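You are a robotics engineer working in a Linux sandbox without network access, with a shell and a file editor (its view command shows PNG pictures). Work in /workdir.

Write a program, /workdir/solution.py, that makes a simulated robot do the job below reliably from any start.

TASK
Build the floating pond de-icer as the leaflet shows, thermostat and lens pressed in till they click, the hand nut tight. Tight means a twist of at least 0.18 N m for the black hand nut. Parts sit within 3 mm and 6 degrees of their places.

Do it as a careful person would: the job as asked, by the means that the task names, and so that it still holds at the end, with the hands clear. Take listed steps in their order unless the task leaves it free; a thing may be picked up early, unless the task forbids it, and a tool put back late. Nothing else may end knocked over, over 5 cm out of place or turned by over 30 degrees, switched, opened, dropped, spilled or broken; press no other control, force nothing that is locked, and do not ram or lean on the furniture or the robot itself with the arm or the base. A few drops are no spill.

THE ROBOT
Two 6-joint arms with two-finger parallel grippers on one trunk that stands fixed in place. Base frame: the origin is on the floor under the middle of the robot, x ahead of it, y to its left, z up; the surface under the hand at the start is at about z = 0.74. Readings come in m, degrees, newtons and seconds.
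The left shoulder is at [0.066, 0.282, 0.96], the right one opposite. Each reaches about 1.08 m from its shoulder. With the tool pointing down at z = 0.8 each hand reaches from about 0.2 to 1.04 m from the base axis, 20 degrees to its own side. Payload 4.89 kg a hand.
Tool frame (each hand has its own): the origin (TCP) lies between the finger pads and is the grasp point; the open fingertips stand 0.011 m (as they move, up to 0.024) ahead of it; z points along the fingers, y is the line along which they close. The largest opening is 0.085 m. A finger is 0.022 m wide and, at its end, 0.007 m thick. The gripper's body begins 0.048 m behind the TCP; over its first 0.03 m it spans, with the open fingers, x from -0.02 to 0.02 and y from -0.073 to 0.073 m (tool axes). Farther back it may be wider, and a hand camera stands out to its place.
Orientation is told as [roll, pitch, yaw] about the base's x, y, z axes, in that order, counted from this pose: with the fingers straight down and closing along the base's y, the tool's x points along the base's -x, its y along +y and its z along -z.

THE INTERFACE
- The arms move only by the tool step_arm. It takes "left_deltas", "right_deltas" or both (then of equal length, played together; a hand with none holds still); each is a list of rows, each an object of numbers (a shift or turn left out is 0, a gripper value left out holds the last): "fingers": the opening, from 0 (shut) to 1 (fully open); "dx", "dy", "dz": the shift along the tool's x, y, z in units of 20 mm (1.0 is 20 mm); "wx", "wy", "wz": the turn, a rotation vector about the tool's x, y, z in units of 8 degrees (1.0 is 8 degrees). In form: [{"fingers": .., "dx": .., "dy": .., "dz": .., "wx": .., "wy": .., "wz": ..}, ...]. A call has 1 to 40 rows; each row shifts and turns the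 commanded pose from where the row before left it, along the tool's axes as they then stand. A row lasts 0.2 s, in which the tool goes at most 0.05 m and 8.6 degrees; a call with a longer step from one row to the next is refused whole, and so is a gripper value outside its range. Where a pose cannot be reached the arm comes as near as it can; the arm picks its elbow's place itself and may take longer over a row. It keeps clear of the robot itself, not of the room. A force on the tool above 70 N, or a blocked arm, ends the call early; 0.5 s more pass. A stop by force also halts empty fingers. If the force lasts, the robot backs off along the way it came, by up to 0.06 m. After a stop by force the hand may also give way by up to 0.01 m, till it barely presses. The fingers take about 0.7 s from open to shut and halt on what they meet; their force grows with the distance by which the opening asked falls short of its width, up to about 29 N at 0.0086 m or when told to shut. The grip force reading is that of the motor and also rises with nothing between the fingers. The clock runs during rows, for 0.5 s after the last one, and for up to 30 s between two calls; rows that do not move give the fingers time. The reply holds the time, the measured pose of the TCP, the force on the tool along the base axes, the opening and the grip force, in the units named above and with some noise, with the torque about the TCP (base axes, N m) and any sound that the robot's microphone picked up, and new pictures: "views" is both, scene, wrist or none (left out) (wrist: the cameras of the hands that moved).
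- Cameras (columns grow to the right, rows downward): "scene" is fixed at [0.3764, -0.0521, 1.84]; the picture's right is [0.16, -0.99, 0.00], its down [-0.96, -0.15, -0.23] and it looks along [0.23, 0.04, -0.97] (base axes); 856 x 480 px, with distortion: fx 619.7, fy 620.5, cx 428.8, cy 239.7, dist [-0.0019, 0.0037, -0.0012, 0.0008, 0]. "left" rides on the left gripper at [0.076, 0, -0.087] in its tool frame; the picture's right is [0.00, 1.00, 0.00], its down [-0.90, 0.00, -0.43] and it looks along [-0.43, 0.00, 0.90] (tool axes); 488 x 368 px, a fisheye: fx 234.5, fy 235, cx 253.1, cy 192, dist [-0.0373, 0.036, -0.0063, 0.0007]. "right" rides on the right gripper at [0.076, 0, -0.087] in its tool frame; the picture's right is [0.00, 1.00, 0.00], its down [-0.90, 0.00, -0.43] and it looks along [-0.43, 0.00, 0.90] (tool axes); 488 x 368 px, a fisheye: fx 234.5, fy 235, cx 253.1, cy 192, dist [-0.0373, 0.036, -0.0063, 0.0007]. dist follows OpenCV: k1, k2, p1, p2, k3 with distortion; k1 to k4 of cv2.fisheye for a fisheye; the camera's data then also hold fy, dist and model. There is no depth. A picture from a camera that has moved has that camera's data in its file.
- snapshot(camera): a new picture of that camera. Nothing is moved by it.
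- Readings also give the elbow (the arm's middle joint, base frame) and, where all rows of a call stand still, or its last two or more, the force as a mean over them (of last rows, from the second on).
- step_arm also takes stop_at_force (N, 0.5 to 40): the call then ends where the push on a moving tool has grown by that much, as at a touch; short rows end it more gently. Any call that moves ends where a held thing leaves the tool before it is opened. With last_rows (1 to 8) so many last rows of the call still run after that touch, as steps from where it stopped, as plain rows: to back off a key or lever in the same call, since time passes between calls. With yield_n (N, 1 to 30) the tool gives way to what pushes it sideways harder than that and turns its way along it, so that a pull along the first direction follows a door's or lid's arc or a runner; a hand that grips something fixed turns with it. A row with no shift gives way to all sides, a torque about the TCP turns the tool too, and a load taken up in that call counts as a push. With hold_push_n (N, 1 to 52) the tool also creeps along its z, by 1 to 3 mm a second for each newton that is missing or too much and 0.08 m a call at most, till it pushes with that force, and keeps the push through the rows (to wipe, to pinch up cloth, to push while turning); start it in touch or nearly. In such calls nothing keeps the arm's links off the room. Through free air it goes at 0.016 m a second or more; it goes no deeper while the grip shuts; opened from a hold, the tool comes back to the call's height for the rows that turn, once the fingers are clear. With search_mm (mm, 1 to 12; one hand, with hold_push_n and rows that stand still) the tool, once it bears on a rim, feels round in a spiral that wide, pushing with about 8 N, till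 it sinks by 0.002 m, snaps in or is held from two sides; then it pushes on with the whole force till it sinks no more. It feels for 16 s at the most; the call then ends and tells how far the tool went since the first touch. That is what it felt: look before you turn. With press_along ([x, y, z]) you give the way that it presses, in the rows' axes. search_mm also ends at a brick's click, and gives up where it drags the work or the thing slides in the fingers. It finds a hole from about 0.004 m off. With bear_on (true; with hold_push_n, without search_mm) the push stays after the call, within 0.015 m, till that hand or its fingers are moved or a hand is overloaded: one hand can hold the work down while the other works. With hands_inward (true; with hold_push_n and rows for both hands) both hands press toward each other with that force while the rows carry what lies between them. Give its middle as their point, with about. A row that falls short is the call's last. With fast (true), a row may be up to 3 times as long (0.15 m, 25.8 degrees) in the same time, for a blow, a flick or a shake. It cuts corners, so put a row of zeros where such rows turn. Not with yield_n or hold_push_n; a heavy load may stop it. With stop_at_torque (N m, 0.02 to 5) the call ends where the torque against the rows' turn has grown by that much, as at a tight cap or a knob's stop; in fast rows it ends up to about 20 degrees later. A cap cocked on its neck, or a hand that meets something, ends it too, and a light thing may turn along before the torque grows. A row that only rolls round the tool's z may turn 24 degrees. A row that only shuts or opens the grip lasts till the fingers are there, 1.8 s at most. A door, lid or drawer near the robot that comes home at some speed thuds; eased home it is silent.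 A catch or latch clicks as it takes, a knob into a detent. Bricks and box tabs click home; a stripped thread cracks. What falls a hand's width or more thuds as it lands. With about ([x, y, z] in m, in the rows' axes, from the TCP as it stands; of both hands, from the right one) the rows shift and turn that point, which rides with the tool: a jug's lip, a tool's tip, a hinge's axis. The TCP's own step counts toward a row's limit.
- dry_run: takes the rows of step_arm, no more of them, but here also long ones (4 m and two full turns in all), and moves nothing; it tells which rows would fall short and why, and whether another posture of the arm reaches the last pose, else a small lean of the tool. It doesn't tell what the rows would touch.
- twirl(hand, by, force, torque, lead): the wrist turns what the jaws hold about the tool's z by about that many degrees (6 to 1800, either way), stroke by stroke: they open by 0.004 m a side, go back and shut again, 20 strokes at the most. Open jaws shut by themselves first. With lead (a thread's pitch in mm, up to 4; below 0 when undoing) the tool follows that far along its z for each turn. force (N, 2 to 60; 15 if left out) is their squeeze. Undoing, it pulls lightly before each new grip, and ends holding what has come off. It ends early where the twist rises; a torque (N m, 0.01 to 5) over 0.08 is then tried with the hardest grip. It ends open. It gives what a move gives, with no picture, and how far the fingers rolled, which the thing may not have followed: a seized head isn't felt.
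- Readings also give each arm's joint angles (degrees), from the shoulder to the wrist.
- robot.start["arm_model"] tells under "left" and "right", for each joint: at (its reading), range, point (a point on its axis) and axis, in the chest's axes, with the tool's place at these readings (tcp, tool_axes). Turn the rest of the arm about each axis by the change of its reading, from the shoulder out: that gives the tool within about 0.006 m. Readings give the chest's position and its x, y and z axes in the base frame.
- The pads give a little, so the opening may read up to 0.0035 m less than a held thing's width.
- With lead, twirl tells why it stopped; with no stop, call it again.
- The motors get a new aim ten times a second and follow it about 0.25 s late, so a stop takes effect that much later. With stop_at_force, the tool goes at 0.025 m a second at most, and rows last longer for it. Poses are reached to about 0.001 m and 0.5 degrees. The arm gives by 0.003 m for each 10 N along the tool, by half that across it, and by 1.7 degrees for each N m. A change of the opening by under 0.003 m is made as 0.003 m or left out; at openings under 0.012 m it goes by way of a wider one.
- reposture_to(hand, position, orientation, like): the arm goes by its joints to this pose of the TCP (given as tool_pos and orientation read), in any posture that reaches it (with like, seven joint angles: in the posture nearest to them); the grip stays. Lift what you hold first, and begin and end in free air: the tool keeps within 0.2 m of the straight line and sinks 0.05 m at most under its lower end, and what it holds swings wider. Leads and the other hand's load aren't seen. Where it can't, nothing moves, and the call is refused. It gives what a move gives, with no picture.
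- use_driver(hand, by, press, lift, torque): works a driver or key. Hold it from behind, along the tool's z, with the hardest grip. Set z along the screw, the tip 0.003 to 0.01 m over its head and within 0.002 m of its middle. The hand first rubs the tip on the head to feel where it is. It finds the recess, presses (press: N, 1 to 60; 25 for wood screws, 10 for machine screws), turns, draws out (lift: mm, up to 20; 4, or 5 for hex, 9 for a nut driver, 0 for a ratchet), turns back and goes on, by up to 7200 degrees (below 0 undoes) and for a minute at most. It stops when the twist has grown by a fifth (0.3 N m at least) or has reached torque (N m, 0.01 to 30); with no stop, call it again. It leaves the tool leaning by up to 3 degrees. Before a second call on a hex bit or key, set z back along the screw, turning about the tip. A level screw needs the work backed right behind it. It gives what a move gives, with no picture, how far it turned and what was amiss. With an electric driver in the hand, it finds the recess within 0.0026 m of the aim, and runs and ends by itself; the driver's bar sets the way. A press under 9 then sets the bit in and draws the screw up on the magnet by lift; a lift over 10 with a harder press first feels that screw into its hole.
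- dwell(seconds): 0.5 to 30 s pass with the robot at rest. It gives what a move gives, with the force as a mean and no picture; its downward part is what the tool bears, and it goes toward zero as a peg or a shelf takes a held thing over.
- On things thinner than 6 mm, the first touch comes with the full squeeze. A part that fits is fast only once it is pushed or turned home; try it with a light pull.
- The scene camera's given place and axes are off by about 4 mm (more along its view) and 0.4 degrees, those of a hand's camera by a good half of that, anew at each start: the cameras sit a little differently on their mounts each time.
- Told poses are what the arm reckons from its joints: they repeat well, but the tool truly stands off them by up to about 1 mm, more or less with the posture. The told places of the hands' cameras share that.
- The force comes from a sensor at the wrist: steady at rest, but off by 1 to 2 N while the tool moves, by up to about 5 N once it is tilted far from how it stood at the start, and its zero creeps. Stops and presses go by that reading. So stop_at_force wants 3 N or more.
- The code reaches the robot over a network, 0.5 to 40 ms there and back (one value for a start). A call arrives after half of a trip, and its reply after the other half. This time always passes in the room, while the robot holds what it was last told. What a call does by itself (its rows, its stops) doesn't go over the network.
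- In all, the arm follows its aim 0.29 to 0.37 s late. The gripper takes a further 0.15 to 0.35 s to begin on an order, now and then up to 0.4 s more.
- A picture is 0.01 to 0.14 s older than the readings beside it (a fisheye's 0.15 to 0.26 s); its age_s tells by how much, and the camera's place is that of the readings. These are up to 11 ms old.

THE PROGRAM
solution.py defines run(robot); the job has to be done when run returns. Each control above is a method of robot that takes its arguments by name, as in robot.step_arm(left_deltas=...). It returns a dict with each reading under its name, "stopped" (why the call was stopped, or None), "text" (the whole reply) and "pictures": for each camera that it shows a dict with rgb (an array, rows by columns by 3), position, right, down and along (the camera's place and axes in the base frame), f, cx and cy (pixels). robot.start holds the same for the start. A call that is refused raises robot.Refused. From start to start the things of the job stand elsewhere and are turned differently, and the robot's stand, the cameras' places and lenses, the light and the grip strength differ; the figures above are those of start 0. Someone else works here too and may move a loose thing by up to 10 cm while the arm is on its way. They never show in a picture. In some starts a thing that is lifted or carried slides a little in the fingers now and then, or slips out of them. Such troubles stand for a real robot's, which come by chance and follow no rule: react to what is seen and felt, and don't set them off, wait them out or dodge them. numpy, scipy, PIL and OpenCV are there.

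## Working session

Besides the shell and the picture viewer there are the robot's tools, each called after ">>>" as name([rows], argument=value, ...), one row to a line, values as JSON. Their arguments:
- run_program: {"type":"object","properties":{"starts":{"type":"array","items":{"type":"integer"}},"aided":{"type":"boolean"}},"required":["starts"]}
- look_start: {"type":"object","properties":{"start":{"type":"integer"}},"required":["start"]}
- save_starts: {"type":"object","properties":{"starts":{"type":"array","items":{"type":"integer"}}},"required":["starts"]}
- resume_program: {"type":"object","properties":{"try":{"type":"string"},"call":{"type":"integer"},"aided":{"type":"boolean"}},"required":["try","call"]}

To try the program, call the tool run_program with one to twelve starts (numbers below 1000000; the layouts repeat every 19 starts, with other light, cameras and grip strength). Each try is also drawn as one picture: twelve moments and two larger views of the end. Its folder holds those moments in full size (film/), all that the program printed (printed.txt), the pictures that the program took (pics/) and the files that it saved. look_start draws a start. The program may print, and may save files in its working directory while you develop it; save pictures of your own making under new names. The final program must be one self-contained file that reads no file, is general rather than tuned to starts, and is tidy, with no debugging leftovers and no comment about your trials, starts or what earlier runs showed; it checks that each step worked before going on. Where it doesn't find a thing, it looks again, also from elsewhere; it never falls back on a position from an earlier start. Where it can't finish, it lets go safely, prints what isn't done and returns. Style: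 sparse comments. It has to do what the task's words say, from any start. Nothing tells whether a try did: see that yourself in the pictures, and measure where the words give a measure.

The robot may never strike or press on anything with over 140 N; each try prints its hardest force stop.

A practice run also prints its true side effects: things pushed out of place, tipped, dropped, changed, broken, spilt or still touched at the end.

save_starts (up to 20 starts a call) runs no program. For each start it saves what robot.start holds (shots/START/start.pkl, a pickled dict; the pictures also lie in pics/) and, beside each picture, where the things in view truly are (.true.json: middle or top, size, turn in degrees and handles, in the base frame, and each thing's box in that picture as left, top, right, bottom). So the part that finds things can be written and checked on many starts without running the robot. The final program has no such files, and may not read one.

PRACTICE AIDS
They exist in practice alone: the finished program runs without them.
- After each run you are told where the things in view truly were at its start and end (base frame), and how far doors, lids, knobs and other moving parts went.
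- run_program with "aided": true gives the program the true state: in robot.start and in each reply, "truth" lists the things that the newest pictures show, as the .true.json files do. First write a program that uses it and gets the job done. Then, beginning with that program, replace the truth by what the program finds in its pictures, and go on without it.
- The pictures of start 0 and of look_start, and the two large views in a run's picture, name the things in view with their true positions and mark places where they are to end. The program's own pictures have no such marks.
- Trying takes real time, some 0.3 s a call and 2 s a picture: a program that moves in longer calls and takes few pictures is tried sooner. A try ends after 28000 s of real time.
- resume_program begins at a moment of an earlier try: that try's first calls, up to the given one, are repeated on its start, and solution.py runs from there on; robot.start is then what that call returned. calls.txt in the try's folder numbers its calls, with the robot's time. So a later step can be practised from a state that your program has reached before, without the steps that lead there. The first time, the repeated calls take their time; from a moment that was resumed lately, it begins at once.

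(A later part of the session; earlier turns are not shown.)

```bash
cd /workdir && cat src/f_bench.py src/g_handler.py
```

```text
# ---------------------------------------------------------------- the table and what is on it

ORDER = ('guard', 'element', 'thermostat', 'float', 'cover', 'nut', 'lens')
KEYED = ('guard', 'element', 'cover')

# where each part belongs, in the guard's frame
SEATS = {name: shift(x * MM, 0, z * MM) for name, (x, z) in {
    'guard': (0, 0), 'element': (0, 10), 'thermostat': (-31, 28.9), 'float': (0, 31),
    'cover': (0, 68.7), 'nut': (0, 95.5), 'lens': (-35, 84.7)}.items()}


class Bench:
    """Where the loose parts, the work and the obstacles are."""

    def __init__(self):
        self.places, self.built = {}, []
        self.work = self.leaflet = None
        self.low, self.high = np.zeros(2), np.zeros(2)

    def seat(self, name):
        return self.work @ SEATS[name]

    def things(self, without=None):
        mounted = [] if without == 'work' else [(name, self.seat(name)) for name in self.built]
        return [(name, pose) for name, pose in [*self.places.items(), *mounted] if name != without]

    def bodies(self, without=None):
        return [(SHAPES[name], pose) for name, pose in self.things(without)]

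    def posts(self):
        return [placed(self.high[0], y) for y in (self.low[1], self.high[1])]

    def measure(self, chart):
        self.leaflet = chart.find('leaflet', yaws=range(-12, 13, 2))
        if self.leaflet is not None:
            self.low = np.array(chart.table_corner(self.leaflet))
            self.high = np.array([self.leaflet[0, 3] + 0.19, self.low[1] + TABLE_WIDTH])

    def spot(self, chart, name, allowed=True):
        """Looks for a loose part where it could be. Returns its pose, or None."""
        cells = chart.points[..., :2]
        x, y, _ = np.moveaxis(apply(inv(self.leaflet), chart.points), -1, 0)
        allowed = allowed & ((cells > self.low + 0.015) & (cells < self.high)).all(2) & ((x < 0) | (np.abs(y) > 0.21))
        for post in self.posts():
            allowed &= chart.distance(post) > 0.13
        for other, pose in self.things(name):
            allowed &= chart.distance(pose) > radius_of(other) + 0.4 * radius_of(name)
        return chart.find(name, allowed)

    def clear(self, points, margin, without=None):
        """Whether these points keep off the table, the fence on its left, its posts and what stands on it."""
        if points[:, 2].min() < TABLE - MM or points[:, 1].max() > self.high[1] - margin:
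            return False
        solids = [(BULKS[name], shift(*pose[:3, 3])) for name, pose in self.things(without)]
        solids += [(POST, post) for post in self.posts()]
        solids.append((LEAFLET, self.leaflet @ turn('y', LEAFLET_LEAN)))
        return not any(shape.contains(apply(inv(pose), points), margin).any() for shape, pose in solids)

    def room(self, points, without):
        """How far points (x, y) are from the table's edges, the leaflet and the other things."""
        room = np.minimum(points - self.low - 0.03, self.high - (0.24, 0.05) - points).min(-1)
        for name, pose in self.things(without):
            room = np.minimum(room, np.linalg.norm(points - pose[:2, 3], axis=-1) - radius_of(name))
        return room

    def free_spots(self, name, wish, radius):
        """Points on the table, best first, with this much room round them."""
        points = grid(wish, 0.24, 0.02, 0)[..., :2].reshape(-1, 2)
        room = self.room(points, name)
        cost = np.linalg.norm(points - wish, axis=1) + 3 * np.maximum(radius + 0.045 - room, 0)
        return [points[k] for k in cost.argsort() if room[k] > radius]

    def detour(self, name, start, goal):
        """The point by way of which a carried part passes over the least, or None if straight on is as good."""
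        vias = grid((start + goal) / 2, 0.24, 0.02, 0)[..., :2].reshape(-1, 2)
        cost = 0
        for end in (start, goal):
            points = end + np.linspace(0, 1, 16)[:, None, None] * (vias - end)
            crowding = np.maximum(max(radius_of(name) + 0.025, 0.06) - self.room(points, name), 0).mean(0)
            cost += np.linalg.norm(vias - end, axis=1) * (1 + 200 * crowding)
        return vias[cost.argmin()] if cost.min() < cost[len(cost) // 2] - 0.03 else None


# ---------------------------------------------------------------- grasps

class Grasp(NamedTuple):
    hold: np.ndarray  # the part's pose in the tool's frame
    width: float
    opening: float

    def tool(self, pose):
        return pose @ inv(self.hold)


# x on the part, y beside the tool, fingertip height, width, opening (mm)
GRIPS = {
    'guard': (0, 0, 64, 10, 45), 'element': (32.5, 0, 43, 18, 45), 'float': (0, 65.5, 12, 45, 72),
    'cover': (0, 0, 6, 34, 54), 'nut': (0, 0, 6, 33, 54),
    'thermostat': (0, 0, 13, 16, 40), 'lens': (0, 0, 11, 16, 40),
}


def grasp_of(pose, grip, yaw, lean):
    x, y, tip, width, opening = np.multiply(grip, MM)
    pad, slant = 6 * MM, math.radians(lean)
    point = apply(turn('z', yaw), (0, y, tip + pad * math.cos(slant) + 11 * MM * abs(math.sin(slant)))) + (x, 0, 0)
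    tool = footing(pose) @ tool_at(point, yaw, lean) @ shift(z=pad - tip_reach(width))
    return Grasp(inv(tool) @ pose, width, opening)


def slanted_grasp(name, pose):
    """A grasp on a lying part that leaves room to stand it up."""
    return grasp_of(pose, (13.6 - SMALLS[name].length / MM / 2, 0, 1.5, *GRIPS[name][3:]), 0, 55)


def grasps(arm, name, pose, mounting):
    """Grasps on a part, best first. Those for mounting come straight down."""
    grip = GRIPS[name]
    ways = [(grip, yaw, 0) for yaw in range(-180, 180, 45 if name == 'nut' else 15)]
    if lying(pose):
        across, along = (0, 0, 2, *grip[3:]), (0, 0, 2, SMALLS[name].length / MM, 40)
        ways = [(along if yaw % 180 else across, yaw + skew, 5 * (yaw % 180) + 25 * abs(skew))
                for yaw in range(-180, 180, 90 if name in PLUGS else 180) for skew in (0, 12, -12, 24, -24)]
    elif name == 'float':
        ways += [((0, -grip[1], *grip[2:]), yaw, 0) for _, yaw, _ in ways]
    elif name in KEYED and mounting:
        ways = [(grip, yaw + back, 3 * abs(yaw) + 4 * back) for yaw in (0, 15, -15, 30, -30) for back in (0, 180)]
    elif name == 'cover':
        ways = [way for way in ways if abs(wrap(way[1], 180)) <= 30]
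    rated = []
    for (grip, yaw, cost), lean in itertools.product(ways, (0,) if mounting else (0, 12, -12, 22, -22, 32, -32)):
        grasp = grasp_of(pose, grip, yaw, lean)
        cost += 20 * abs(lean) + abs(arm.posture(grasp.tool(pose)).roll) + 10 * (grip[1] * arm.sign < 0)
        rated.append((cost, grasp))
    return [grasp for _, grasp in sorted(rated, key=lambda entry: entry[0])]


# ---------------------------------------------------------------- handling parts

HOVER = 0.042
SAG = 0.025  # how far a part may slide down in the fingers
MATCH = 0.35
SURVEY = ((0.50, 0.25, 1.06, 0, 5), (0.76, 0.25, 1.08, 0, -10), (0.62, 0.30, 1.06, -70, 5), (0.58, 0.16, 1.0, 40, 0))


class Handler:
    """Finds, picks, carries and puts down the loose parts."""

    def __init__(self, robot):
        self.arms = [Arm(robot, 'left'), Arm(robot, 'right')]
        self.bench = Bench()

    def other(self, arm):
        return self.arms[arm is self.arms[0]]

    def arm_for(self, pose):
        return self.arms[int(pose[1, 3] < 0)]

    def park(self, arm):
        home = arm.within(tool_at((0.40, arm.sign * 0.36, 0.98), 0))
        if apart(arm.aim, home) > 0.01:
            arm.move(arm.within(at_least(arm.aim, 0.2)), home, speed=0.04)

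    def travel(self, arm, goal, opening=None):
        """Goes to the goal by the lowest straight way that is clear."""
        self.park(self.other(arm))
        hand = hand_cloud(round(max(arm.opening, opening or 0) / MM))
        load = apply(arm.grasp.hold, BULKS[arm.load].cloud()) if arm.load else hand[:0]
        for height in np.arange(0.04 if arm.load else 0.13, 0.3, 0.01):
            ends = [arm.within(at_least(pose, height)) for pose in (arm.aim, goal)]
            sweep = np.vstack([apply(raised(pose, -drop), cloud) for pose in [ends[0], *arm.path(*ends)]
                               for cloud, drop in ((hand, 0.008), (load, SAG))])
            if self.bench.clear(sweep, 0.012):
                break
        arm.move(*ends, goal, opening=opening)

    def carry(self, arm, goal):
        """Carries the held part to just above the goal, over bare table where it can."""
        tool = raised(arm.grasp.tool(goal), SAG + 0.01)
        via = self.bench.detour(arm.load, arm.held()[:2, 3], goal[:2, 3])
        if via is not None:
            way = arm.path(arm.aim, tool)
            midway = way[len(way) // 2]
            self.travel(arm, arm.within(shift(*via - (midway @ arm.grasp.hold)[:2, 3], 0.01) @ midway))
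        self.travel(arm, tool)

    def usable(self, arm, tool, opening, name):
        """Whether the hand gets to this pose and back without meeting anything but that part."""
        for pose in (tool, tool @ shift(z=-HOVER)):
            joints = arm.posture(pose).joints
            if not (arm.reaches(pose) and joints[:, 2].min() > TABLE + 2 * JOINT and self.bench.clear(joints, JOINT)
                    and self.bench.clear(apply(pose, hand_cloud(round(opening / MM))), 0.008, name)):
                return False
        return True

    def can_hold(self, arm, grasp, name, pose):
        return self.usable(arm, grasp.tool(pose), grasp.opening, name)

    def survey(self, names):
        """Looks over the table from more and more places until these parts are found."""
        bench, views = self.bench, []
        for count, (x, y, z, yaw, lean) in enumerate(SURVEY):
            for arm in self.arms:
                goal = arm.within(tool_at((x, arm.sign * y, z), arm.sign * yaw, lean))
                arm.move(arm.within(at_least(arm.aim, 0.22)), goal, speed=0.045, opening=0.085)
            views += [arm.look() for arm in self.arms]
            if count == 0:
                continue
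            chart = Chart(views, (0.72, 0), 0.75)
            if bench.leaflet is None:
                bench.measure(chart)
            if bench.leaflet is not None:
                self.arms[0].wall = bench.high[1]
                for name in BULKS:
                    if name not in bench.built and (pose := bench.spot(chart, name)) is not None:
                        bench.places[name] = pose
                if all(name in bench.places for name in names):
                    return
        if bench.leaflet is None or names[0] not in bench.places:
            raise Missing(f'the {names[0]} is nowhere to be seen')

    def glance(self, name):
        """Looks at a part from above, following it if it has moved. Returns the arm and its view."""
        bench = self.bench
        for _ in range(4):
            if name not in bench.places:
                self.survey([name])
            last = bench.places[name]
            arm = self.arm_for(last)
            self.travel(arm, arm.within(tool_at(placed(*last[:2, 3])[:3, 3] + (0.03, 0, 0.15), 0)), 0.085)
            view = arm.look()
            chart = Chart([view], last[:2, 3], 0.36)
            del bench.places[name]
            for other, old in [(name, last), *bench.places.items()]:
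                if other == name or chart.shows(old):
                    pose = bench.spot(chart, other, chart.distance(old) < 0.13)
                    if pose is not None and (other == name or apart(pose, old) > 0.02):
                        bench.places[other] = pose
            if name in bench.places and apart(bench.places[name], last) < 0.03:
                return arm, view
        raise Setback(f'the {name} does not stay in view')

    def locate(self, name):
        """Fits a loose part's whole pose. Returns the arm on its side."""
        bench = self.bench
        on_top = name in bench.places and bench.places[name][2, 2] < -0.9
        arm, view = self.glance(name)
        pose = bench.places[name]
        if name in PLUGS:
            pitches = (90, 180 * on_top) if name == 'lens' else (90, 0, 180)  # from above, a lens's ends look alike
            pose, quality = fit_plug(view, name, pose, pitches)
            for yaw in (0, 45, -45, 90, -90, 135, -135):
                overhead = tool_at(footing(pose)[:3, 3] + (0, 0, 0.045), yaw) @ shift(-0.076)
                if self.usable(arm, overhead, 0.085, name):
                    self.travel(arm, overhead)
                    pose, quality = fit_plug(arm.look(), name, pose, pitches)
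                    break
            fitted = quality > 0.7
        else:
            bodies = bench.bodies(name)
            pose, match = fit_nut(view, pose, bodies) if name == 'nut' else fit_turned(view, name, pose, bodies)
            fitted = match > MATCH or not arm.calibrated
        if not fitted:
            raise Setback(f'the {name} does not lie as expected')
        bench.places[name] = pose
        return arm

    def calibrate(self, arm, guard):
        """Fits the camera's place on the hand to views of the guard. Returns the guard's pose."""
        views = []
        for x, y, z, yaw in ((0, 0, 0.13, 0), (0.04, 0.03, 0.16, -70), (0.04, -0.03, 0.16, 70), (0.07, 0, 0.2, 0)):
            goal = arm.within(tool_at(guard[:3, 3] + (x, y, z), yaw))
            if views:
                arm.move(goal)
            else:
                self.travel(arm, goal, 0.085)
            views.append(arm.look())
        guard, _ = fit_level(views[0], 'guard', guard, span=8, twist=5)
        guard, match = refine(views, SHAPES['guard'], guard, footing(guard), [9, 9, 0, 0, 0, 9], calibrate=True,
                              reaches=(7, 6, 5, 4, 3, 2.5, 2, 1.5, 1.5, 1.5))
        arm.calibrated = match > 0.42
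        if not arm.calibrated:
            arm.correction[:] = 0
            raise Setback('the views of the guard disagree')
        return guard

    def study(self, arm, name):
        """Checks and refines a part's place from close by. Returns by how much its reverse fits better."""
        view, pose, doubt = arm.look(), self.bench.places[name], 0.0
        if name in PLUGS:
            outline = Outline(view, name, pose, with_metal=True)
            pose, rating = outline.settle(pose)
            doubt = outline.settle(pose @ UPSIDE_DOWN, 1)[1] - rating
            fitted = rating > 0.6 * outline.full
        else:
            pose, match = fit_level(view, name, pose, self.bench.bodies(name), 4, 5 * (name != 'float'))
            fitted = match > (MATCH if name in KEYED else 0.25)
        if not fitted:
            raise Setback(f'the {name} has moved')
        self.bench.places[name] = pose
        return doubt

    def pick(self, arm, name, grasp):
        places = self.bench.places
        self.travel(arm, grasp.tool(places[name]) @ shift(z=-HOVER), grasp.opening)
        doubt = self.study(arm, name)
        arm.move(grasp.tool(places[name]) @ shift(z=-HOVER))
        if arm.feel(grasp.tool(places[name]), 5, 0.004):
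            raise Setback(f'the hand met something on its way to the {name}')
        if doubt + self.study(arm, name) > 2 and not lying(places[name]):
            places[name] = places[name] @ UPSIDE_DOWN
            raise Setback(f'the {name} stands on its other end')
        arm.move(grasp.tool(places[name]))
        arm.grip(0)
        hold = inv(arm.pose) @ places[name]
        hold[1, 3] = grasp.hold[1, 3]  # the fingers centre what they close on
        arm.load, arm.grasp = name, grasp._replace(hold=hold)
        if not arm.holds():
            arm.grip(grasp.opening)
            raise Setback(f'the {name} is not in the grip')
        del places[name]
        arm.move(raised(arm.aim, 0.02), speed=0.01)

    def put(self, arm, goal):
        self.carry(arm, goal)
        arm.feel(raised(arm.grasp.tool(goal), -0.004), 3.5, 0.002)
        self.bench.places[arm.load], arm.load = goal, None
        arm.grip(arm.grasp.opening)
        arm.move(arm.aim @ shift(z=-HOVER), speed=0.01)

    def handy_spots(self, arm, name):
        if name == 'guard':
            return self.bench.free_spots(name, (0.56, 0), 0.1)[:12]
        spots = self.bench.free_spots(name, (0.5, arm.sign * 0.25), radius_of(name) + 0.025)
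        return [spot for spot in spots if spot[1] * arm.sign > 0.05][:24]

    def mounting_grasp(self, arm, name, pose):
        for grasp in grasps(arm, name, pose, True):
            if self.can_hold(arm, grasp, name, pose) and (
                    name not in KEYED or self.bench.work is None or arm.reaches(grasp.tool(self.bench.seat(name)))):
                return grasp
        return None

    def tippings(self, arm, name, pose):
        """Grasps and goals that stand a lying part up, or lay one down that stands on its top."""
        spots = [pose[:2, 3]] * int(pose[0, 3] < 0.8) + self.handy_spots(arm, name)
        for yaw in [heading(pose[:3, 2])] if lying(pose) else range(-135, 136, 45):
            flip = np.eye(4) if lying(pose) else inv(resting(name, *pose[:2, 3], yaw, 0)) @ pose
            grasp = slanted_grasp(name, resting(name, 0, 0, 0, 90))
            grasp = grasp._replace(hold=grasp.hold @ flip)
            if self.can_hold(arm, grasp, name, pose):
                for spot, change in itertools.product(spots, (0, 45, -45)):
                    goal = resting(name, *spot, yaw + change, 0 if lying(pose) else 90) @ flip
                    if self.can_hold(arm, grasp, name, goal) and (lying(goal) or self.mounting_grasp(arm, name, goal)):
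                        yield grasp, goal

    def shifts(self, arm, name, pose):
        """Grasps and goals that bring a part to a place from which it is easy to take further."""
        options = [grasp for grasp in grasps(arm, name, pose, False) if self.can_hold(arm, grasp, name, pose)]
        for spot in self.handy_spots(arm, name):
            if lying(pose):
                pitch = angle_between(pose[:3, 2], (0, 0, 1))
                goals = [resting(name, *spot, arm.sign * yaw, pitch) for yaw in (45, 90, 0, -45, -90)]
                goals = (goal for goal in goals if any(self.tippings(arm, name, goal)))
            else:
                goals = [placed(*spot) @ inv(footing(pose)) @ pose]
                goals = (goal for goal in goals if self.mounting_grasp(arm, name, goal))
            for goal in goals:
                yield from ((grasp, goal) for grasp in options if self.can_hold(arm, grasp, name, goal))

    def relocate(self, arm, name):
        """Moves a part to where it is easier to take. Returns whether there was a way."""
        pose = self.bench.places[name]
        for arm in (arm, self.other(arm))[:1 + (self.other(arm).calibrated and abs(pose[1, 3]) < 0.25)]:
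            tippings = self.tippings(arm, name, pose) if not upright(pose) else ()
            for grasp, goal in itertools.chain(tippings, self.shifts(arm, name, pose)):
                self.pick(arm, name, grasp)
                self.put(arm, goal)
                return True
        return False

    def on_table(self, arm, spots, pose):
        """The held part, turned as in this pose, at the first of these spots where it can be set down; or None."""
        rise = SMALLS[arm.load].rise(pose) if arm.load in SMALLS else 0
        goals = (shift(*np.r_[spot, TABLE + rise] - pose[:3, 3]) @ pose for spot in spots)
        return next((goal for goal in goals if self.can_hold(arm, arm.grasp, arm.load, goal)), None)

    def recover(self):
        """Lifts the hands clear and puts down what they still hold."""
        bench = self.bench
        for arm in self.arms:
            if arm.holds():
                if bench.built and apart(arm.held(), bench.work) < 0.1:
                    arm.move(raised(arm.aim, max(0.0, TABLE + 0.135 - arm.held()[2, 3])), speed=0.01)
                spots = bench.free_spots(arm.load, arm.held()[:2, 3], radius_of(arm.load) + 0.025)
                goal = self.on_table(arm, self.handy_spots(arm, arm.load) + spots, arm.held())
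                if goal is None:
                    raise Unfinished(f'there is no room for the {arm.load}')
                self.put(arm, goal)
            elif arm.load:
                bench.places[arm.load], arm.load = placed(*arm.held()[:2, 3]), None
            if arm.aim[2, 3] < TABLE + 0.155:
                arm.move(arm.within(at_least(arm.aim, 0.16)), speed=0.015)
```

```bash
cd /workdir && cat src/a_geom.py src/b_shapes.py
```

```text
"""Builds the floating pond de-icer: element, thermostat, float, cover, hand nut, lens."""
import collections
import functools
import itertools
import math
from typing import NamedTuple

import cv2
import numpy as np
from scipy.spatial.transform import Rotation

MM = 0.001
TABLE, TABLE_WIDTH = 0.74, 1.3
FLIP, UPSIDE_DOWN = np.diag([-1.0, 1.0, -1.0, 1.0]), np.diag([1.0, -1.0, -1.0, 1.0])


class Unfinished(Exception):
    """The job cannot go on."""


class Setback(Exception):
    """One attempt at a step failed; the step may be tried again."""


class Blocked(Setback):
    """An arm met something on a way that seemed free."""


class Missing(Setback):
    """A part shows in no view of the table."""


# ---------------------------------------------------------------- poses

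def shift(x=0.0, y=0.0, z=0.0):
    pose = np.eye(4)
    pose[:3, 3] = x, y, z
    return pose


def turn(axis, degrees):
    pose = np.eye(4)
    pose[:3, :3] = Rotation.from_euler(axis, degrees, degrees=True).as_matrix()
    return pose


def nudge(step):
    """Pose from a shift and a rotation vector."""
    pose = shift(*step[:3])
    pose[:3, :3] = Rotation.from_rotvec(step[3:]).as_matrix()
    return pose


def step_of(pose):
    return np.r_[pose[:3, 3], Rotation.from_matrix(pose[:3, :3]).as_rotvec()]


def raised(pose, height):
    return shift(z=height) @ pose


def at_least(pose, height):
    return raised(pose, max(0.0, TABLE + height - pose[2, 3]))


def inv(pose):
    return np.linalg.inv(pose)


def apply(pose, points):
    return np.asarray(points) @ pose[:3, :3].T + pose[:3, 3]


def placed(x, y, height=0.0, yaw=0.0):
    return shift(x, y, TABLE + height) @ turn('z', yaw)


def heading(vector):
    return math.degrees(math.atan2(vector[1], vector[0]))


def wrap(degrees, period=360.0):
    return (degrees + period / 2) % period - period / 2


def angle_between(a, b):
    return math.degrees(math.atan2(np.linalg.norm(np.cross(a, b)), np.dot(a, b)))


def apart(a, b):
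    """Level distance between two poses."""
    return float(np.linalg.norm(a[:2, 3] - b[:2, 3]))


def tip_reach(opening):
    """How far the fingertips stand ahead of the TCP."""
    return float(np.interp(opening / MM, [0, 16, 34, 46, 60, 73, 85],
                           [24, 24.5, 23.5, 21.9, 19, 15.4, 11])) * MM


# ---------------------------------------------------------------- shapes (given in mm)

class Shape:
    """Rings and boxes that hide things, with the edges that a camera sees on them."""

    SPACING = 2.0

    def __init__(self):
        self.rings, self.boxes, self.walls, self.tyres = [], [], [], []
        self.points, self.tangents = np.zeros((0, 3)), np.zeros((0, 3))

    def ring(self, inner, outer, z0, z1, x=0.0):
        self.rings.append(np.array([x, inner, outer, z0, z1]) * MM)
        return self

    def box(self, low, high):
        self.boxes.append((np.minimum(low, high) * MM, np.maximum(low, high) * MM))
        return self

    def curve(self, points):
        points = np.asarray(points, float) * MM
        steps = np.diff(points, axis=0)
        self.points = np.vstack([self.points, points[:-1] + steps / 2])
        self.tangents = np.vstack([self.tangents, steps / np.linalg.norm(steps, axis=1)[:, None]])
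        return self

    def circle(self, radius, z, x=0.0, lobes=0.0):
        count = int(np.clip(2 * np.pi * radius / 1.5, 24, 110))
        a = np.linspace(0, 2 * np.pi, count + 1)
        r = radius / math.cos(np.pi / count) + lobes * np.cos(8 * a)
        return self.curve(np.stack([x + r * np.cos(a), r * np.sin(a), np.full_like(a, z)], 1))

    def line(self, start, end):
        count = max(2, int(math.dist(start, end) / self.SPACING))
        return self.curve(np.linspace(start, end, count + 1))

    def wall(self, radius, z0, z1, x=0.0):
        """A round wall, seen as two lines."""
        self.walls.append(np.array([x, radius, z0, z1]) * MM)
        return self

    def tyre(self, inner, outer, z0, z1, corner):
        """A ring with rounded corners, seen as two outlines."""
        self.tyres.append(np.array([inner, outer, z0, z1, corner]) * MM)
        return self

    def edges(self, eye):
        points, tangents = [self.points], [self.tangents]
        for x, radius, z0, z1 in self.walls:
            towards = math.atan2(eye[1], eye[0] - x)
            spread = math.acos(min(1.0, radius / max(math.hypot(eye[0] - x, eye[1]), 1e-9)))
            z = np.arange(z0 + 0.75 * MM, z1, 1.5 * MM)
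            for a in (towards - spread, towards + spread):
                points.append(np.stack(np.broadcast_arrays(
                    x + radius * math.cos(a), radius * math.sin(a), z), 1))
                tangents.append(np.tile([0.0, 0.0, 1.0], (len(z), 1)))
        a = np.linspace(0, 2 * np.pi, 100, endpoint=False)
        radial = np.stack([np.cos(a), np.sin(a), 0 * a], 1)
        for inner, outer, z0, z1, corner in self.tyres:
            for side, centre in ((1, outer - corner), (-1, inner + corner)):
                rim = radial * centre + [0, 0, (z0 + z1) / 2]
                for _ in range(3):
                    sight = eye - rim
                    normal = side * np.stack([sight[:, 2], -(sight * radial).sum(1)])
                    normal /= np.linalg.norm(normal, axis=0)
                    rim = radial * (centre + corner * normal[0])[:, None]
                    rim[:, 2] = np.where(normal[1] > 0, z1 - corner, z0 + corner) + corner * normal[1]
                points.append(rim)
                tangents.append(np.cross([0, 0, 1], radial))
        return np.vstack(points), np.vstack(tangents)

    def contains(self, points, margin=0.0):
        x, y, z = np.moveaxis(points, -1, 0)
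        inside = np.zeros(x.shape, bool)
        for cx, inner, outer, z0, z1 in self.rings:
            r = np.hypot(x - cx, y)
            inside |= ((r < outer + margin) & (z > z0 - margin) & (z < z1 + margin)
                       & (r > inner - margin if inner else True))
        for low, high in self.boxes:
            inside |= ((points > low - margin) & (points < high + margin)).all(-1)
        for inner, outer, z0, z1, corner in self.tyres:
            r = np.hypot(x, y)
            inside |= np.hypot(r - np.clip(r, inner + corner, outer - corner),
                               z - np.clip(z, z0 + corner, z1 - corner)) < corner + margin
        return inside

    def cloud(self, spacing=0.011):
        """Points over the surface of the rings and boxes."""
        def steps(low, high):
            return np.linspace(low, high, 2 + int((high - low) / spacing))

        points = []
        for low, high in self.boxes:
            block = np.array(list(itertools.product(*map(steps, low, high))))
            points += list(block[((block == low) | (block == high)).any(1)])
        for x, inner, outer, z0, z1 in self.rings:
            points += [(x + r * math.cos(s / r), r * math.sin(s / r), z) for z in (z0, z1)
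                       for r in steps(inner + 1e-4, outer) for s in steps(0, 2 * np.pi * r)]
        return np.reshape(points, (-1, 3))


def guard_shape():
    s = Shape().ring(65.5, 73, 0, 36).ring(0, 5, 0, 101).ring(0, 15, 0, 10)
    s.box((13.5, -14.3, 0), (43, 14.3, 11))
    s.circle(73, 36).circle(65.5, 36).circle(73, 0).circle(15, 10).wall(5, 20, 88)
    s.line((13.5, -14, 11), (13.5, 14, 11)).line((43, -11, 11), (43, 11, 11))
    for side in (1, -1):
        s.box((20, side * 11.5, 0), (43, side * 14.3, 18))
        s.line((20, side * 14.3, 18), (43, side * 14.3, 18))
        for a in (45, 135, 225, 315):
            s.line(*apply(turn('z', a), [(20, side * 3.5, 3), (57, side * 3.5, 3)]))
    return s


def element_shape():
    s = Shape().ring(5.4, 14, 0, 22.5).ring(8.6, 11.6, 0, 16, -31).ring(0, 8.5, 0, 69, 32.5)
    s.ring(48, 55, 0, 6).box((12, -11, 0), (54, 11, 15)).box((-40, -6, 0), (-10, 6, 8))
    s.circle(14, 22.5).circle(5.2, 22.5).circle(11.6, 16, -31).circle(8.9, 16, -31)
    s.circle(8.5, 68.5, 32.5).circle(8.5, 15, 32.5).wall(8.5, 15, 68, 32.5)
    s.line((15, 11, 15), (54, 11, 15)).line((15, -11, 15), (54, -11, 15))
    return s.line((54, -11, 15), (54, 11, 15))


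def cover_shape():
    s = Shape().ring(0, 58, 0, 4).ring(5.5, 17, 0, 17).ring(8.4, 11.4, 0, 11, -35)
    s.circle(58, 4).circle(58, 0).circle(17, 17).circle(5.5, 17).circle(9.7, 4, 33)
    return s.circle(11.4, 11, -35).circle(8.3, 11, -35)


def nut_shape():
    s = Shape().ring(3.5, 15.3, -2.5, 8.5).ring(3.5, 8.3, -9.5, -2.5)
    s.circle(16.2, 8.5, lobes=0.7).circle(16.2, -2.5, lobes=0.7).circle(4.1, 9.5).wall(16.2, -2.5, 8.5)
    return s.circle(8.3, -9.5).circle(3.8, -9.5).wall(8.3, -9.5, -4.5)


def gripper_shape(opening):
    s = Shape().box((-22, -75, -150), (22, 75, -45))
    half, tip = opening / MM / 2, tip_reach(opening) / MM
    for side in (1, -1):
        s.box((-12, side * (half - 0.5), tip + 1), (12, side * (half + 9), tip - 40))
        s.box((-15, side * (half + 4), tip - 18), (15, side * (half + 17), tip - 45))
        s.box((-21, side * (half - 3), tip - 38), (21, side * (half + 34), -50))
    return s


@functools.lru_cache
def hand_cloud(opening_mm):
    """Gripper, camera and wrist."""
    hand = gripper_shape(opening_mm * MM).box((20, -25, -125), (108, 25, -78))
    return hand.box((-48, -48, -300), (48, 48, -125)).cloud()


class Small:
    """A small round part that may stand, lie or stand on its top.

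    Its sections, from the top down, each have a paint and a profile of (radius, z) about its middle.
    """

    def __init__(self, *sections):
        angles = np.linspace(0, 2 * np.pi, 32, endpoint=False)
        self.paints = [paint for paint, _ in sections]
        self.sections = [np.array([(r * math.cos(a), r * math.sin(a), z) for r, z in profile for a in angles]) * MM
                         for _, profile in sections]
        self.length = np.ptp(np.vstack(self.sections)[:, 2])

    def rise(self, pose):
        """How high its middle is when it rests turned like this."""
        return -(np.vstack(self.sections) @ pose[2, :3]).min()


SMALLS = {
    'thermostat': Small(('red', [(8, -1.2), (8, 12.5)]), ('grey', [(8, -12.5), (8, -1.2)])),
    'lens': Small(('amber', [(8, -11), (8, 8), (6.5, 11)])),
    'nut': Small(('dark', [(16.3, -4.5), (16.3, 9.5)]), ('amber', [(8.3, -9.5), (8.3, -4.5)])),
}
PLUGS = ('thermostat', 'lens')

SHAPES = {
    'guard': guard_shape(),
    'element': element_shape(),
    'thermostat': Shape().ring(0, 8, -12.5, 12.5),
    'float': Shape().tyre(43.5, 87.8, 0.5, 38, 9.5),
    'cover': cover_shape(),
    'nut': nut_shape(),
    'lens': Shape().ring(0, 8, -11, 11),
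}

# the room that a thing takes, however it is turned
BULKS = {
    'float': Shape().ring(0, 88, 0, 38),
    'guard': Shape().ring(0, 73, 0, 36).ring(0, 6, 0, 101),
    'cover': Shape().ring(0, 58, 0, 4).ring(0, 46, 0, 17),
    'element': Shape().ring(0, 55, 0, 22).ring(0, 42, 0, 70),
    'nut': Shape().ring(0, 18, -12, 16),
    'thermostat': Shape().ring(0, 15, -15, 15),
    'lens': Shape().ring(0, 14, -14, 14),
}
POST = Shape().ring(0, 80, 0, 1000)
LEAFLET, LEAFLET_LEAN = Shape().box((0, -212, 0), (200, 212, 308)), 29


def radius_of(name):
    return BULKS[name].rings[0][2]
```

```bash
cd /workdir && cat src/c_view.py src/e_arm.py
```

```text
# ---------------------------------------------------------------- pictures and edge fitting

def ramp(values, zero, one):
    return np.clip((values - zero) / (one - zero), 0, 1)


def grid(centre, half, step, height):
    """Level grid of points; x runs down the rows."""
    steps = np.arange(-round(half / step), round(half / step) + 1) * step
    return np.stack(np.broadcast_arrays(centre[0] + steps[:, None], centre[1] + steps, TABLE + height), -1)


class View:
    """A hand camera's picture, with the camera's pose and the gripper in front of it."""

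    def __init__(self, picture, correction, gripper, wood=None):
        self.rgb = np.ascontiguousarray(picture['rgb'][..., :3])
        self.focal = np.array([picture['f'], picture['fy']])
        self.centre = np.array([picture['cx'], picture['cy']])
        self.dist = picture['dist']
        u, _, vt = np.linalg.svd(np.stack([picture[k] for k in ('right', 'down', 'along')], 1))
        self.told = shift(*picture['position'])
        self.told[:3, :3] = u @ vt
        self.correction, self.gripper, self.wood = correction, gripper, wood
        root = np.sqrt(self.rgb.astype(np.float32))
        grey = root.mean(2, keepdims=True)
        self.tone = (2 * root - grey) * np.float32(12 / np.percentile(grey, 70))

    @property
    def pose(self):
        return self.told @ nudge(self.correction)

    def project(self, points):
        x, y, z = np.moveaxis(apply(inv(self.pose), points), -1, 0)
        r = np.hypot(x, y) + 1e-12
        t = np.arctan2(r, z)
        gain = t * np.polyval([*self.dist[3::-1], 1.0], t * t) / r
        return np.stack([x * gain, y * gain], -1) * self.focal + self.centre

    def in_frame(self, pixels):
        height, width = self.rgb.shape[:2]
        return (((pixels > 3) & (pixels < (width - 4, height - 4))).all(-1)
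                & (np.linalg.norm(pixels - self.centre, axis=-1) < 1.02 * self.focal[0]))

    def sees(self, points, bodies=()):
        sight = self.pose[:3, 3] - points
        sight /= np.linalg.norm(sight, axis=1)[:, None]
        depths = np.r_[1:10:1.0, 10:40:2.0, 40:200:4.0] * MM
        rays = points[:, None] + sight[:, None] * depths[:, None]
        seen = self.in_frame(self.project(points))
        for shape, pose in [self.gripper, *bodies]:
            seen &= ~shape.contains(apply(inv(pose), rays), -0.25 * MM).any(1)
        return seen

    def sample(self, image, pixels, order=cv2.INTER_LINEAR):
        pixels = pixels.astype(np.float32)
        return cv2.remap(image, pixels[..., 0], pixels[..., 1], order)

    def unhidden(self):
        """1 where the picture shows something other than the gripper."""
        rows, columns = np.indices(self.rgb.shape[:2])
        mask = self.in_frame(np.stack([columns, rows], -1)).astype(np.uint8)
        shape, pose = self.gripper
        for low, high in shape.boxes:
            points = np.array(list(itertools.product(*np.linspace(low, high, 6).T)))
            pixels = self.project(apply(pose, points)).round().astype(np.int32)
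            cv2.fillConvexPoly(mask, cv2.convexHull(pixels), 0)
        return mask.astype(np.float32)

    def hues(self):
        """Log of red over green, of green over blue, and of the brightness."""
        rgb = cv2.GaussianBlur(self.rgb.astype(np.float32), (0, 0), 0.6) + 8
        return np.log(np.dstack([rgb[..., :2] / rgb[..., 1:], rgb.mean(2)]))

    def wood_hue(self):
        """The hue of the table top, which fills most of what lies below the camera."""
        points = grid(self.pose[:2, 3] + (0.1, 0), 0.2, 0.01, 0)
        pixels = self.project(points)
        return np.median(self.sample(self.hues, pixels)[self.sample(self.unhidden, pixels) > 0.9], 0)[:2]

    def paints(self):
        """0..1 for each pixel and kind of surface, judged against the wood."""
        a, b, level = np.moveaxis(self.hues - np.float32([*self.wood, 0]), -1, 0)
        wood = ramp(np.hypot(a, b), 0.12, 0.06)
        lit = (wood > 0.5) & (self.unhidden > 0)
        level = level - (np.median(level[lit]) if lit.sum() > 2000 else np.percentile(level, 80))
        teal, warm = ramp(-a, 0.2, 0.35), ramp(a + b, 0.15, 0.4)
        grey = ramp(-a - b, 0.07, 0.18) * ramp(-a - b, 0.62, 0.5) * (1 - teal)
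        wood = wood * ramp(level, -0.7, -0.45)
        return {'wood': wood, 'solid': 1 - wood, 'teal': teal, 'grey': grey,
                'dark': grey * ramp(-level, 0.15, 0.35), 'light': grey * ramp(level, -0.2, 0.05),
                'red': ramp(a - b, 0.15, 0.35) * ramp(a, 0.05, 0.15) * ramp(b, 0.2, 0.1),
                'amber': warm * ramp(b - a, -0.1, 0.03), 'orange': warm * ramp(np.abs(a - b - 0.08), 0.3, 0.15)}

    def matte(self, paint):
        """The share of each pixel that red or amber covers, whatever the shading."""
        rgb = self.rgb.astype(np.float32)
        excess = rgb[..., 0] - (rgb[..., 1] * math.exp(self.wood[0]) + rgb[..., 2] * math.exp(sum(self.wood))) / 2
        near = np.ones((5, 5), np.uint8)
        peak = cv2.dilate(cv2.GaussianBlur(excess, (0, 0), 0.8), near)
        return np.clip(excess / np.maximum(peak, 12), 0, 1) * cv2.dilate(self.paints[paint], near)

    def tensor(self):
        gy, gx = np.gradient(cv2.GaussianBlur(self.tone, (0, 0), 0.7), axis=(0, 1))
        return np.stack([(gx * gx).sum(2), (gx * gy).sum(2), (gy * gy).sum(2)], -1)

    def edge_strength(self, pixels, normals):
        """0..1: how clearly an edge with that normal runs through these pixels."""
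        xx, xy, yy = np.moveaxis(self.sample(self.tensor, pixels), -1, 0)
        nx, ny = normals[..., 0], normals[..., 1]
        across = np.maximum(nx * nx * xx + 2 * nx * ny * xy + ny * ny * yy, 0)
        clear = np.maximum(across - 3 * (xx + yy - across), 0)
        return np.sqrt(clear / (clear + 1.0))

    def nearest_edges(self, pixels, normals, reach):
        """Distance along each normal to the likeliest edge, and its contrast."""
        t = np.arange(-reach - 1, reach + 1.01, 0.5)
        line = pixels[:, None] + normals[:, None] * t[:, None]
        side = (normals[:, ::-1] * (-1, 1))[:, None]
        profile = sum(self.sample(self.tone, line + k * side, cv2.INTER_CUBIC) for k in (-1, 0, 1)) / 3
        slope = np.linalg.norm(profile[:, 2:] - profile[:, :-2], axis=2)
        left, mid, right, t = slope[:, :-2], slope[:, 1:-1], slope[:, 2:], t[2:-2]
        merit = mid * ((mid >= left) & (mid > right)) * np.exp(-0.85 * (t / reach) ** 2)
        best = (np.arange(len(pixels)), merit.argmax(1))
        bend = np.minimum(left[best] - 2 * mid[best] + right[best], -1e-6)
        between = np.clip(0.25 * (left[best] - right[best]) / bend, -0.5, 0.5)
        return t[best[1]] + between, mid[best] * (merit[best] > 0)


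class Trace:
    """The visible edge points of a shape in one view."""

    def __init__(self, view, shape, pose, bodies):
        points, tangents = shape.edges(apply(inv(pose), view.pose[:3, 3]))
        seen = view.sees(apply(pose, points), [(shape, pose), *bodies])
        self.view, self.points, self.tangents = view, points[seen], tangents[seen]

    def project(self, pose):
        pixels = self.view.project(apply(pose, self.points))
        along = self.view.project(apply(pose, self.points + 1e-4 * self.tangents)) - pixels
        along /= np.linalg.norm(along, axis=1)[:, None] + 1e-12
        return pixels, along[:, ::-1] * (-1, 1)


def traces_of(views, shape, pose, bodies):
    traces = (Trace(view, shape, pose, bodies) for view in views)
    return [trace for trace in traces if len(trace.points) >= 10]


def search(views, shape, poses, bodies=()):
    """The pose among these whose edges the pictures show best, and its score."""
    poses = np.asarray(poses)
    scores, count = np.zeros(len(poses)), 0
    for trace in traces_of(views, shape, poses[len(poses) // 2], bodies):
        keep = slice(None, None, 1 + len(trace.points) // 220)
        ends = (trace.points[keep], trace.points[keep] + 1e-4 * trace.tangents[keep])
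        here, there = (trace.view.project(p @ poses[:, :3, :3].transpose(0, 2, 1) + poses[:, None, :3, 3])
                       for p in ends)
        along = (there - here) / (np.linalg.norm(there - here, axis=2, keepdims=True) + 1e-12)
        scores += trace.view.edge_strength(here, along[..., ::-1] * (-1, 1)).sum(1)
        count += here.shape[1]
    return poses[scores.argmax()], scores.max() / max(count, 1)


def poses_round(pose, frame, **spans):
    """Poses near this one; spans give (half range, step) in mm or degrees along the frame's axes."""
    axes = []
    for key in ('x', 'y', 'z', 'rx', 'ry', 'rz'):
        half, step = spans.get(key, (0, 1))
        count = int(round(half / step))
        axes.append(np.arange(-count, count + 1) * step * (MM if len(key) == 1 else np.pi / 180))
    steps = np.array(list(itertools.product(*axes)))
    moves = np.tile(np.eye(4), (len(steps), 1, 1))
    moves[:, :3, 3] = steps[:, :3]
    moves[:, :3, :3] = Rotation.from_rotvec(steps[:, 3:]).as_matrix()
    return frame @ moves @ inv(frame) @ pose


def refine(views, shape, pose, frame, spread, bodies=(), calibrate=False, reaches=(2.5, 2, 1.5, 1.5)):
    """Fits a shape to the edges. Returns its pose and the share of its edges that were found.

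    spread says how far (mm, degrees) it may move along the frame's axes. With calibrate,
    the correction that the views share is fitted too.
    """
    units = np.array([MM] * 3 + [np.pi / 180] * 3)
    prior = np.maximum(spread, 1e-4) * units
    local, state, match = inv(frame) @ pose, np.zeros(6), 0.0
    if calibrate:
        correction = views[0].correction
        prior = np.r_[prior, np.array([3, 3, 5, 0.3, 0.3, 0.3]) * units]
    for reach in reaches:
        offsets, contrasts, slopes = [], [], []
        for trace in traces_of(views, shape, pose, bodies):
            view = trace.view
            pixels, normals = trace.project(pose)
            offset, contrast = view.nearest_edges(pixels, normals, reach)
            world = apply(pose, trace.points)
            slope = np.stack([((view.project(world + 1e-5 * axis) - pixels) * normals).sum(1) / 1e-5
                              for axis in np.eye(3)], 1)
            blocks = []
            for sign, origin in [(1, frame @ shift(*state[:3]))] + [(-1, view.pose)] * calibrate:
                blocks += [sign * slope @ origin[:3, :3],
                           sign * np.cross(world - origin[:3, 3], slope) @ origin[:3, :3]]
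            offsets.append(offset)
            contrasts.append(contrast)
            slopes.append(np.hstack(blocks))
        if not offsets:
            return pose, 0.0
        offset, contrast, slope = np.concatenate(offsets), np.concatenate(contrasts), np.vstack(slopes)
        trust = np.clip((contrast - 0.3) / 1.5, 0, 1) / 0.8 ** 2
        known = np.r_[state, correction] if calibrate else state
        step = np.zeros(len(prior))
        for _ in range(5):
            weight = trust / (1 + ((offset - slope @ step) / (0.3 * reach)) ** 2)
            step = np.linalg.solve(slope.T @ (slope * weight[:, None]) + np.diag(prior ** -2.0),
                                   slope.T @ (weight * offset) - known / prior ** 2)
        state += step[:6]
        if calibrate:
            correction += step[6:]
        pose = frame @ nudge(state) @ local
        match = np.mean((np.abs(offset - slope @ step) < 0.7) & (contrast > 0.6))
    return pose, match


# ---------------------------------------------------------------- arms

JOINT = 0.075  # the room that a joint of the wrist needs round its centre


def tool_at(point, yaw, lean=0.0):
    """Tool pose; at yaw 0 the camera is on the robot's side, and lean lifts the camera."""
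    return shift(*point) @ turn('z', yaw) @ turn('y', lean) @ FLIP


def split(pose):
    """A tool pose's tilt from the vertical, as a rotation vector, and its yaw about its own axis."""
    axis = np.cross([0, 0, -1], pose[:3, 2])
    tilt = axis / max(np.linalg.norm(axis), 1e-12) * math.radians(angle_between([0, 0, -1], pose[:3, 2]))
    return tilt, heading(Rotation.from_rotvec(-tilt).apply(-pose[:3, 0]))


class Posture(NamedTuple):
    spare: float  # how much farther the arm could stretch
    roll: float
    joints: np.ndarray  # the centres of the wrist's joints


class Arm:
    """One arm with its readings; keeps track of the commanded pose."""

    def __init__(self, robot, side):
        self.robot, self.side = robot, side
        self.sign = 1 if side == 'left' else -1
        model = robot.start['arm_model'][side]
        point = np.array(model['point']) + robot.start['chest position']
        axis = np.array(model['axis'][1])
        self.shoulder = point[0]
        self.offset = abs((point[6] - point[0]) @ axis)
        self.length = sum(np.linalg.norm(np.cross(point[b] - point[a], axis)) for a, b in ((1, 3), (3, 4)))
        self.link = abs((point[6] - point[4]) @ model['axis'][5])
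        self.hand = abs(np.subtract(model['tcp'], model['point'][5]) @ model['axis'][6])
        self.correction, self.wood, self.calibrated = np.zeros(6), None, False
        self.wall = 0.55
        self.load, self.grasp, self.heard = None, None, ''
        self.read(robot.start)
        self.forget_aim()

    def read(self, reply):
        side = self.side
        self.pose = shift(*reply[side + '_tool_pos']) @ turn('xyz', reply[side + '_orientation']) @ FLIP
        self.opening = reply[side + '_grip_width']
        self.heard += str(reply.get('heard', ''))
        return reply

    def forget_aim(self):
        self.aim, self.samples = self.pose.copy(), 1

    def posture(self, pose):
        wrist = pose[:3, 3] - self.hand * pose[:3, 2] - self.shoulder
        span = max(math.hypot(*wrist[:2]), self.offset + 1e-6)
        bearing = math.radians(heading(wrist)) + self.sign * math.asin(self.offset / span)
        across = np.array([-math.sin(bearing), math.cos(bearing), 0])
        link = np.cross(pose[:3, 2], across)
        link /= np.linalg.norm(link)
        knuckle = wrist - self.link * link
        return Posture(spare=self.length - np.linalg.norm(np.cross(knuckle, across)),
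                       roll=math.degrees(math.atan2(-link @ pose[:3, 1], -link @ pose[:3, 0])),
                       joints=self.shoulder + [wrist, knuckle, knuckle + self.sign * self.offset * across])

    def reaches(self, pose):
        spare, roll, joints = self.posture(pose)
        return 0.012 < spare < self.length - 0.26 and abs(roll) < 168 and joints[:, 1].max() < self.wall - JOINT

    def within(self, pose):
        """The pose, drawn towards the shoulder and off the wall until the arm reaches it."""
        while True:
            spare, _, joints = self.posture(pose)
            if joints[:, 1].max() > self.wall - JOINT - 0.003:
                way = np.array([0.0, -1.0])
            elif spare < 0.015:
                way = self.shoulder[:2] * (1, 0.5) - pose[:2, 3]
            else:
                return pose
            pose = shift(*0.005 * way / np.linalg.norm(way)) @ pose

    def path(self, start, goal, speed=0.03):
        """Poses a row apart, eased at both ends, that keep the wrist inside its range."""
        (tilt0, yaw0), (tilt1, yaw1) = split(start), split(goal)
        rolled = self.posture(goal).roll - self.posture(start).roll
        spin = rolled + wrap(yaw1 - yaw0 - rolled)
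        distance = np.linalg.norm(goal[:3, 3] - start[:3, 3])
        rows = max(distance / speed, math.hypot(spin, math.degrees(np.linalg.norm(tilt1 - tilt0))) / 7.0)
        weights = np.ones(max(1, math.ceil(rows)))
        if rows > 2 and speed > 0.01:
            weights = np.r_[0.3, 0.7, weights[1:], 0.7, 0.3]
        poses = []
        for t in np.cumsum(weights) / weights.sum():
            point = start[:3, 3] + t * (goal[:3, 3] - start[:3, 3])
            poses.append(nudge(np.r_[point, tilt0 + t * (tilt1 - tilt0)]) @ turn('z', yaw0 + t * spin) @ FLIP)
        return poses

    def play(self, poses, opening=None, **options):
        """Runs through the poses. Returns why the call stopped, or None."""
        for first in range(0, len(poses), 40):
            batch, rows = poses[first:first + 40], []
            for before, after in zip([self.aim] + batch, batch):
                step = step_of(inv(before) @ after) / np.array([0.02] * 3 + [math.radians(8)] * 3)
                rows.append(dict(zip(('dx', 'dy', 'dz', 'wx', 'wy', 'wz'), np.round(step, 6).tolist())))
            if opening is not None:
                rows[0]['fingers'] = float(np.clip(opening / 0.085, 0, 1))
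            start = self.aim
            stopped = self.read(self.robot.step_arm(**{self.side + '_deltas': rows}, **options))['stopped']
            self.aim = batch[-1]
            if stopped:
                way = self.aim[:3, 3] - start[:3, 3]
                if 'as far along' in stopped and np.allclose(start[:3, :3], self.aim[:3, :3], atol=1e-4):
                    self.aim = shift(*way * ((self.pose[:3, 3] - start[:3, 3]) @ way) / (way @ way + 1e-12)) @ start
                else:
                    self.forget_aim()
                return stopped
        return None

    def glide(self, poses, opening=None):
        """Runs through poses in which nothing should be met, and comes to rest."""
        stopped = self.play(poses + poses[-1:] * 2, opening)
        if stopped and 'left the tool' in stopped:
            raise Setback(f'the {self.load or "work"} has slipped out of the fingers')
        if stopped:
            raise Blocked(f'the {self.side} arm {stopped}')

    def move(self, *goals, speed=0.03, opening=None):
        """A move through free air; the readings then correct the tracked aim."""
        for goals in (goals, goals[-1:]):
            poses = [self.aim]
            for goal in goals:
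                poses += self.path(poses[-1], goal, speed)
            self.glide(poses[1:], opening)
            error = step_of(inv(self.aim) @ self.pose)
            if np.linalg.norm(error[:3]) < 0.005:
                self.samples = 1 if np.linalg.norm(error[:3]) > 0.002 else min(self.samples + 1, 8)
                self.aim = self.aim @ nudge(error / self.samples)
                return
            self.forget_aim()
        raise Setback(f'the {self.side} arm fell short')

    def spin(self, goal):
        """Shifts to the goal, then rolls there in long steps."""
        start = shift(*goal[:3, 3] - self.aim[:3, 3]) @ self.aim
        roll = self.posture(start).roll - self.posture(goal).roll
        start = goal @ turn('z', -roll)
        rolls = np.linspace(0, roll, 2 + int(abs(roll) / 22))
        self.glide([start @ turn('z', a) for a in rolls])

    def feel(self, goal, force=4.0, step=0.002, **options):
        """A straight move that ends at a touch. Returns whether it touched."""
        start = self.aim
        way = goal[:3, 3] - start[:3, 3]
        rows = min(40, max(1, math.ceil(np.linalg.norm(way) / step)))
        poses = [shift(*way * (k + 1) / rows) @ start for k in range(rows)]
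        return bool(self.play(poses, stop_at_force=force, **options))

    def grip(self, opening):
        self.play([self.aim], opening)

    def holds(self):
        return self.load is not None and -0.005 < self.opening - self.grasp.width < 0.011

    def held(self):
        return self.pose @ self.grasp.hold

    def look(self):
        picture = self.robot.snapshot(camera=self.side)['pictures'][self.side]
        view = View(picture, self.correction, (gripper_shape(self.opening), self.pose), self.wood)
        if self.wood is None:
            self.wood = view.wood = view.wood_hue()
        return view
```

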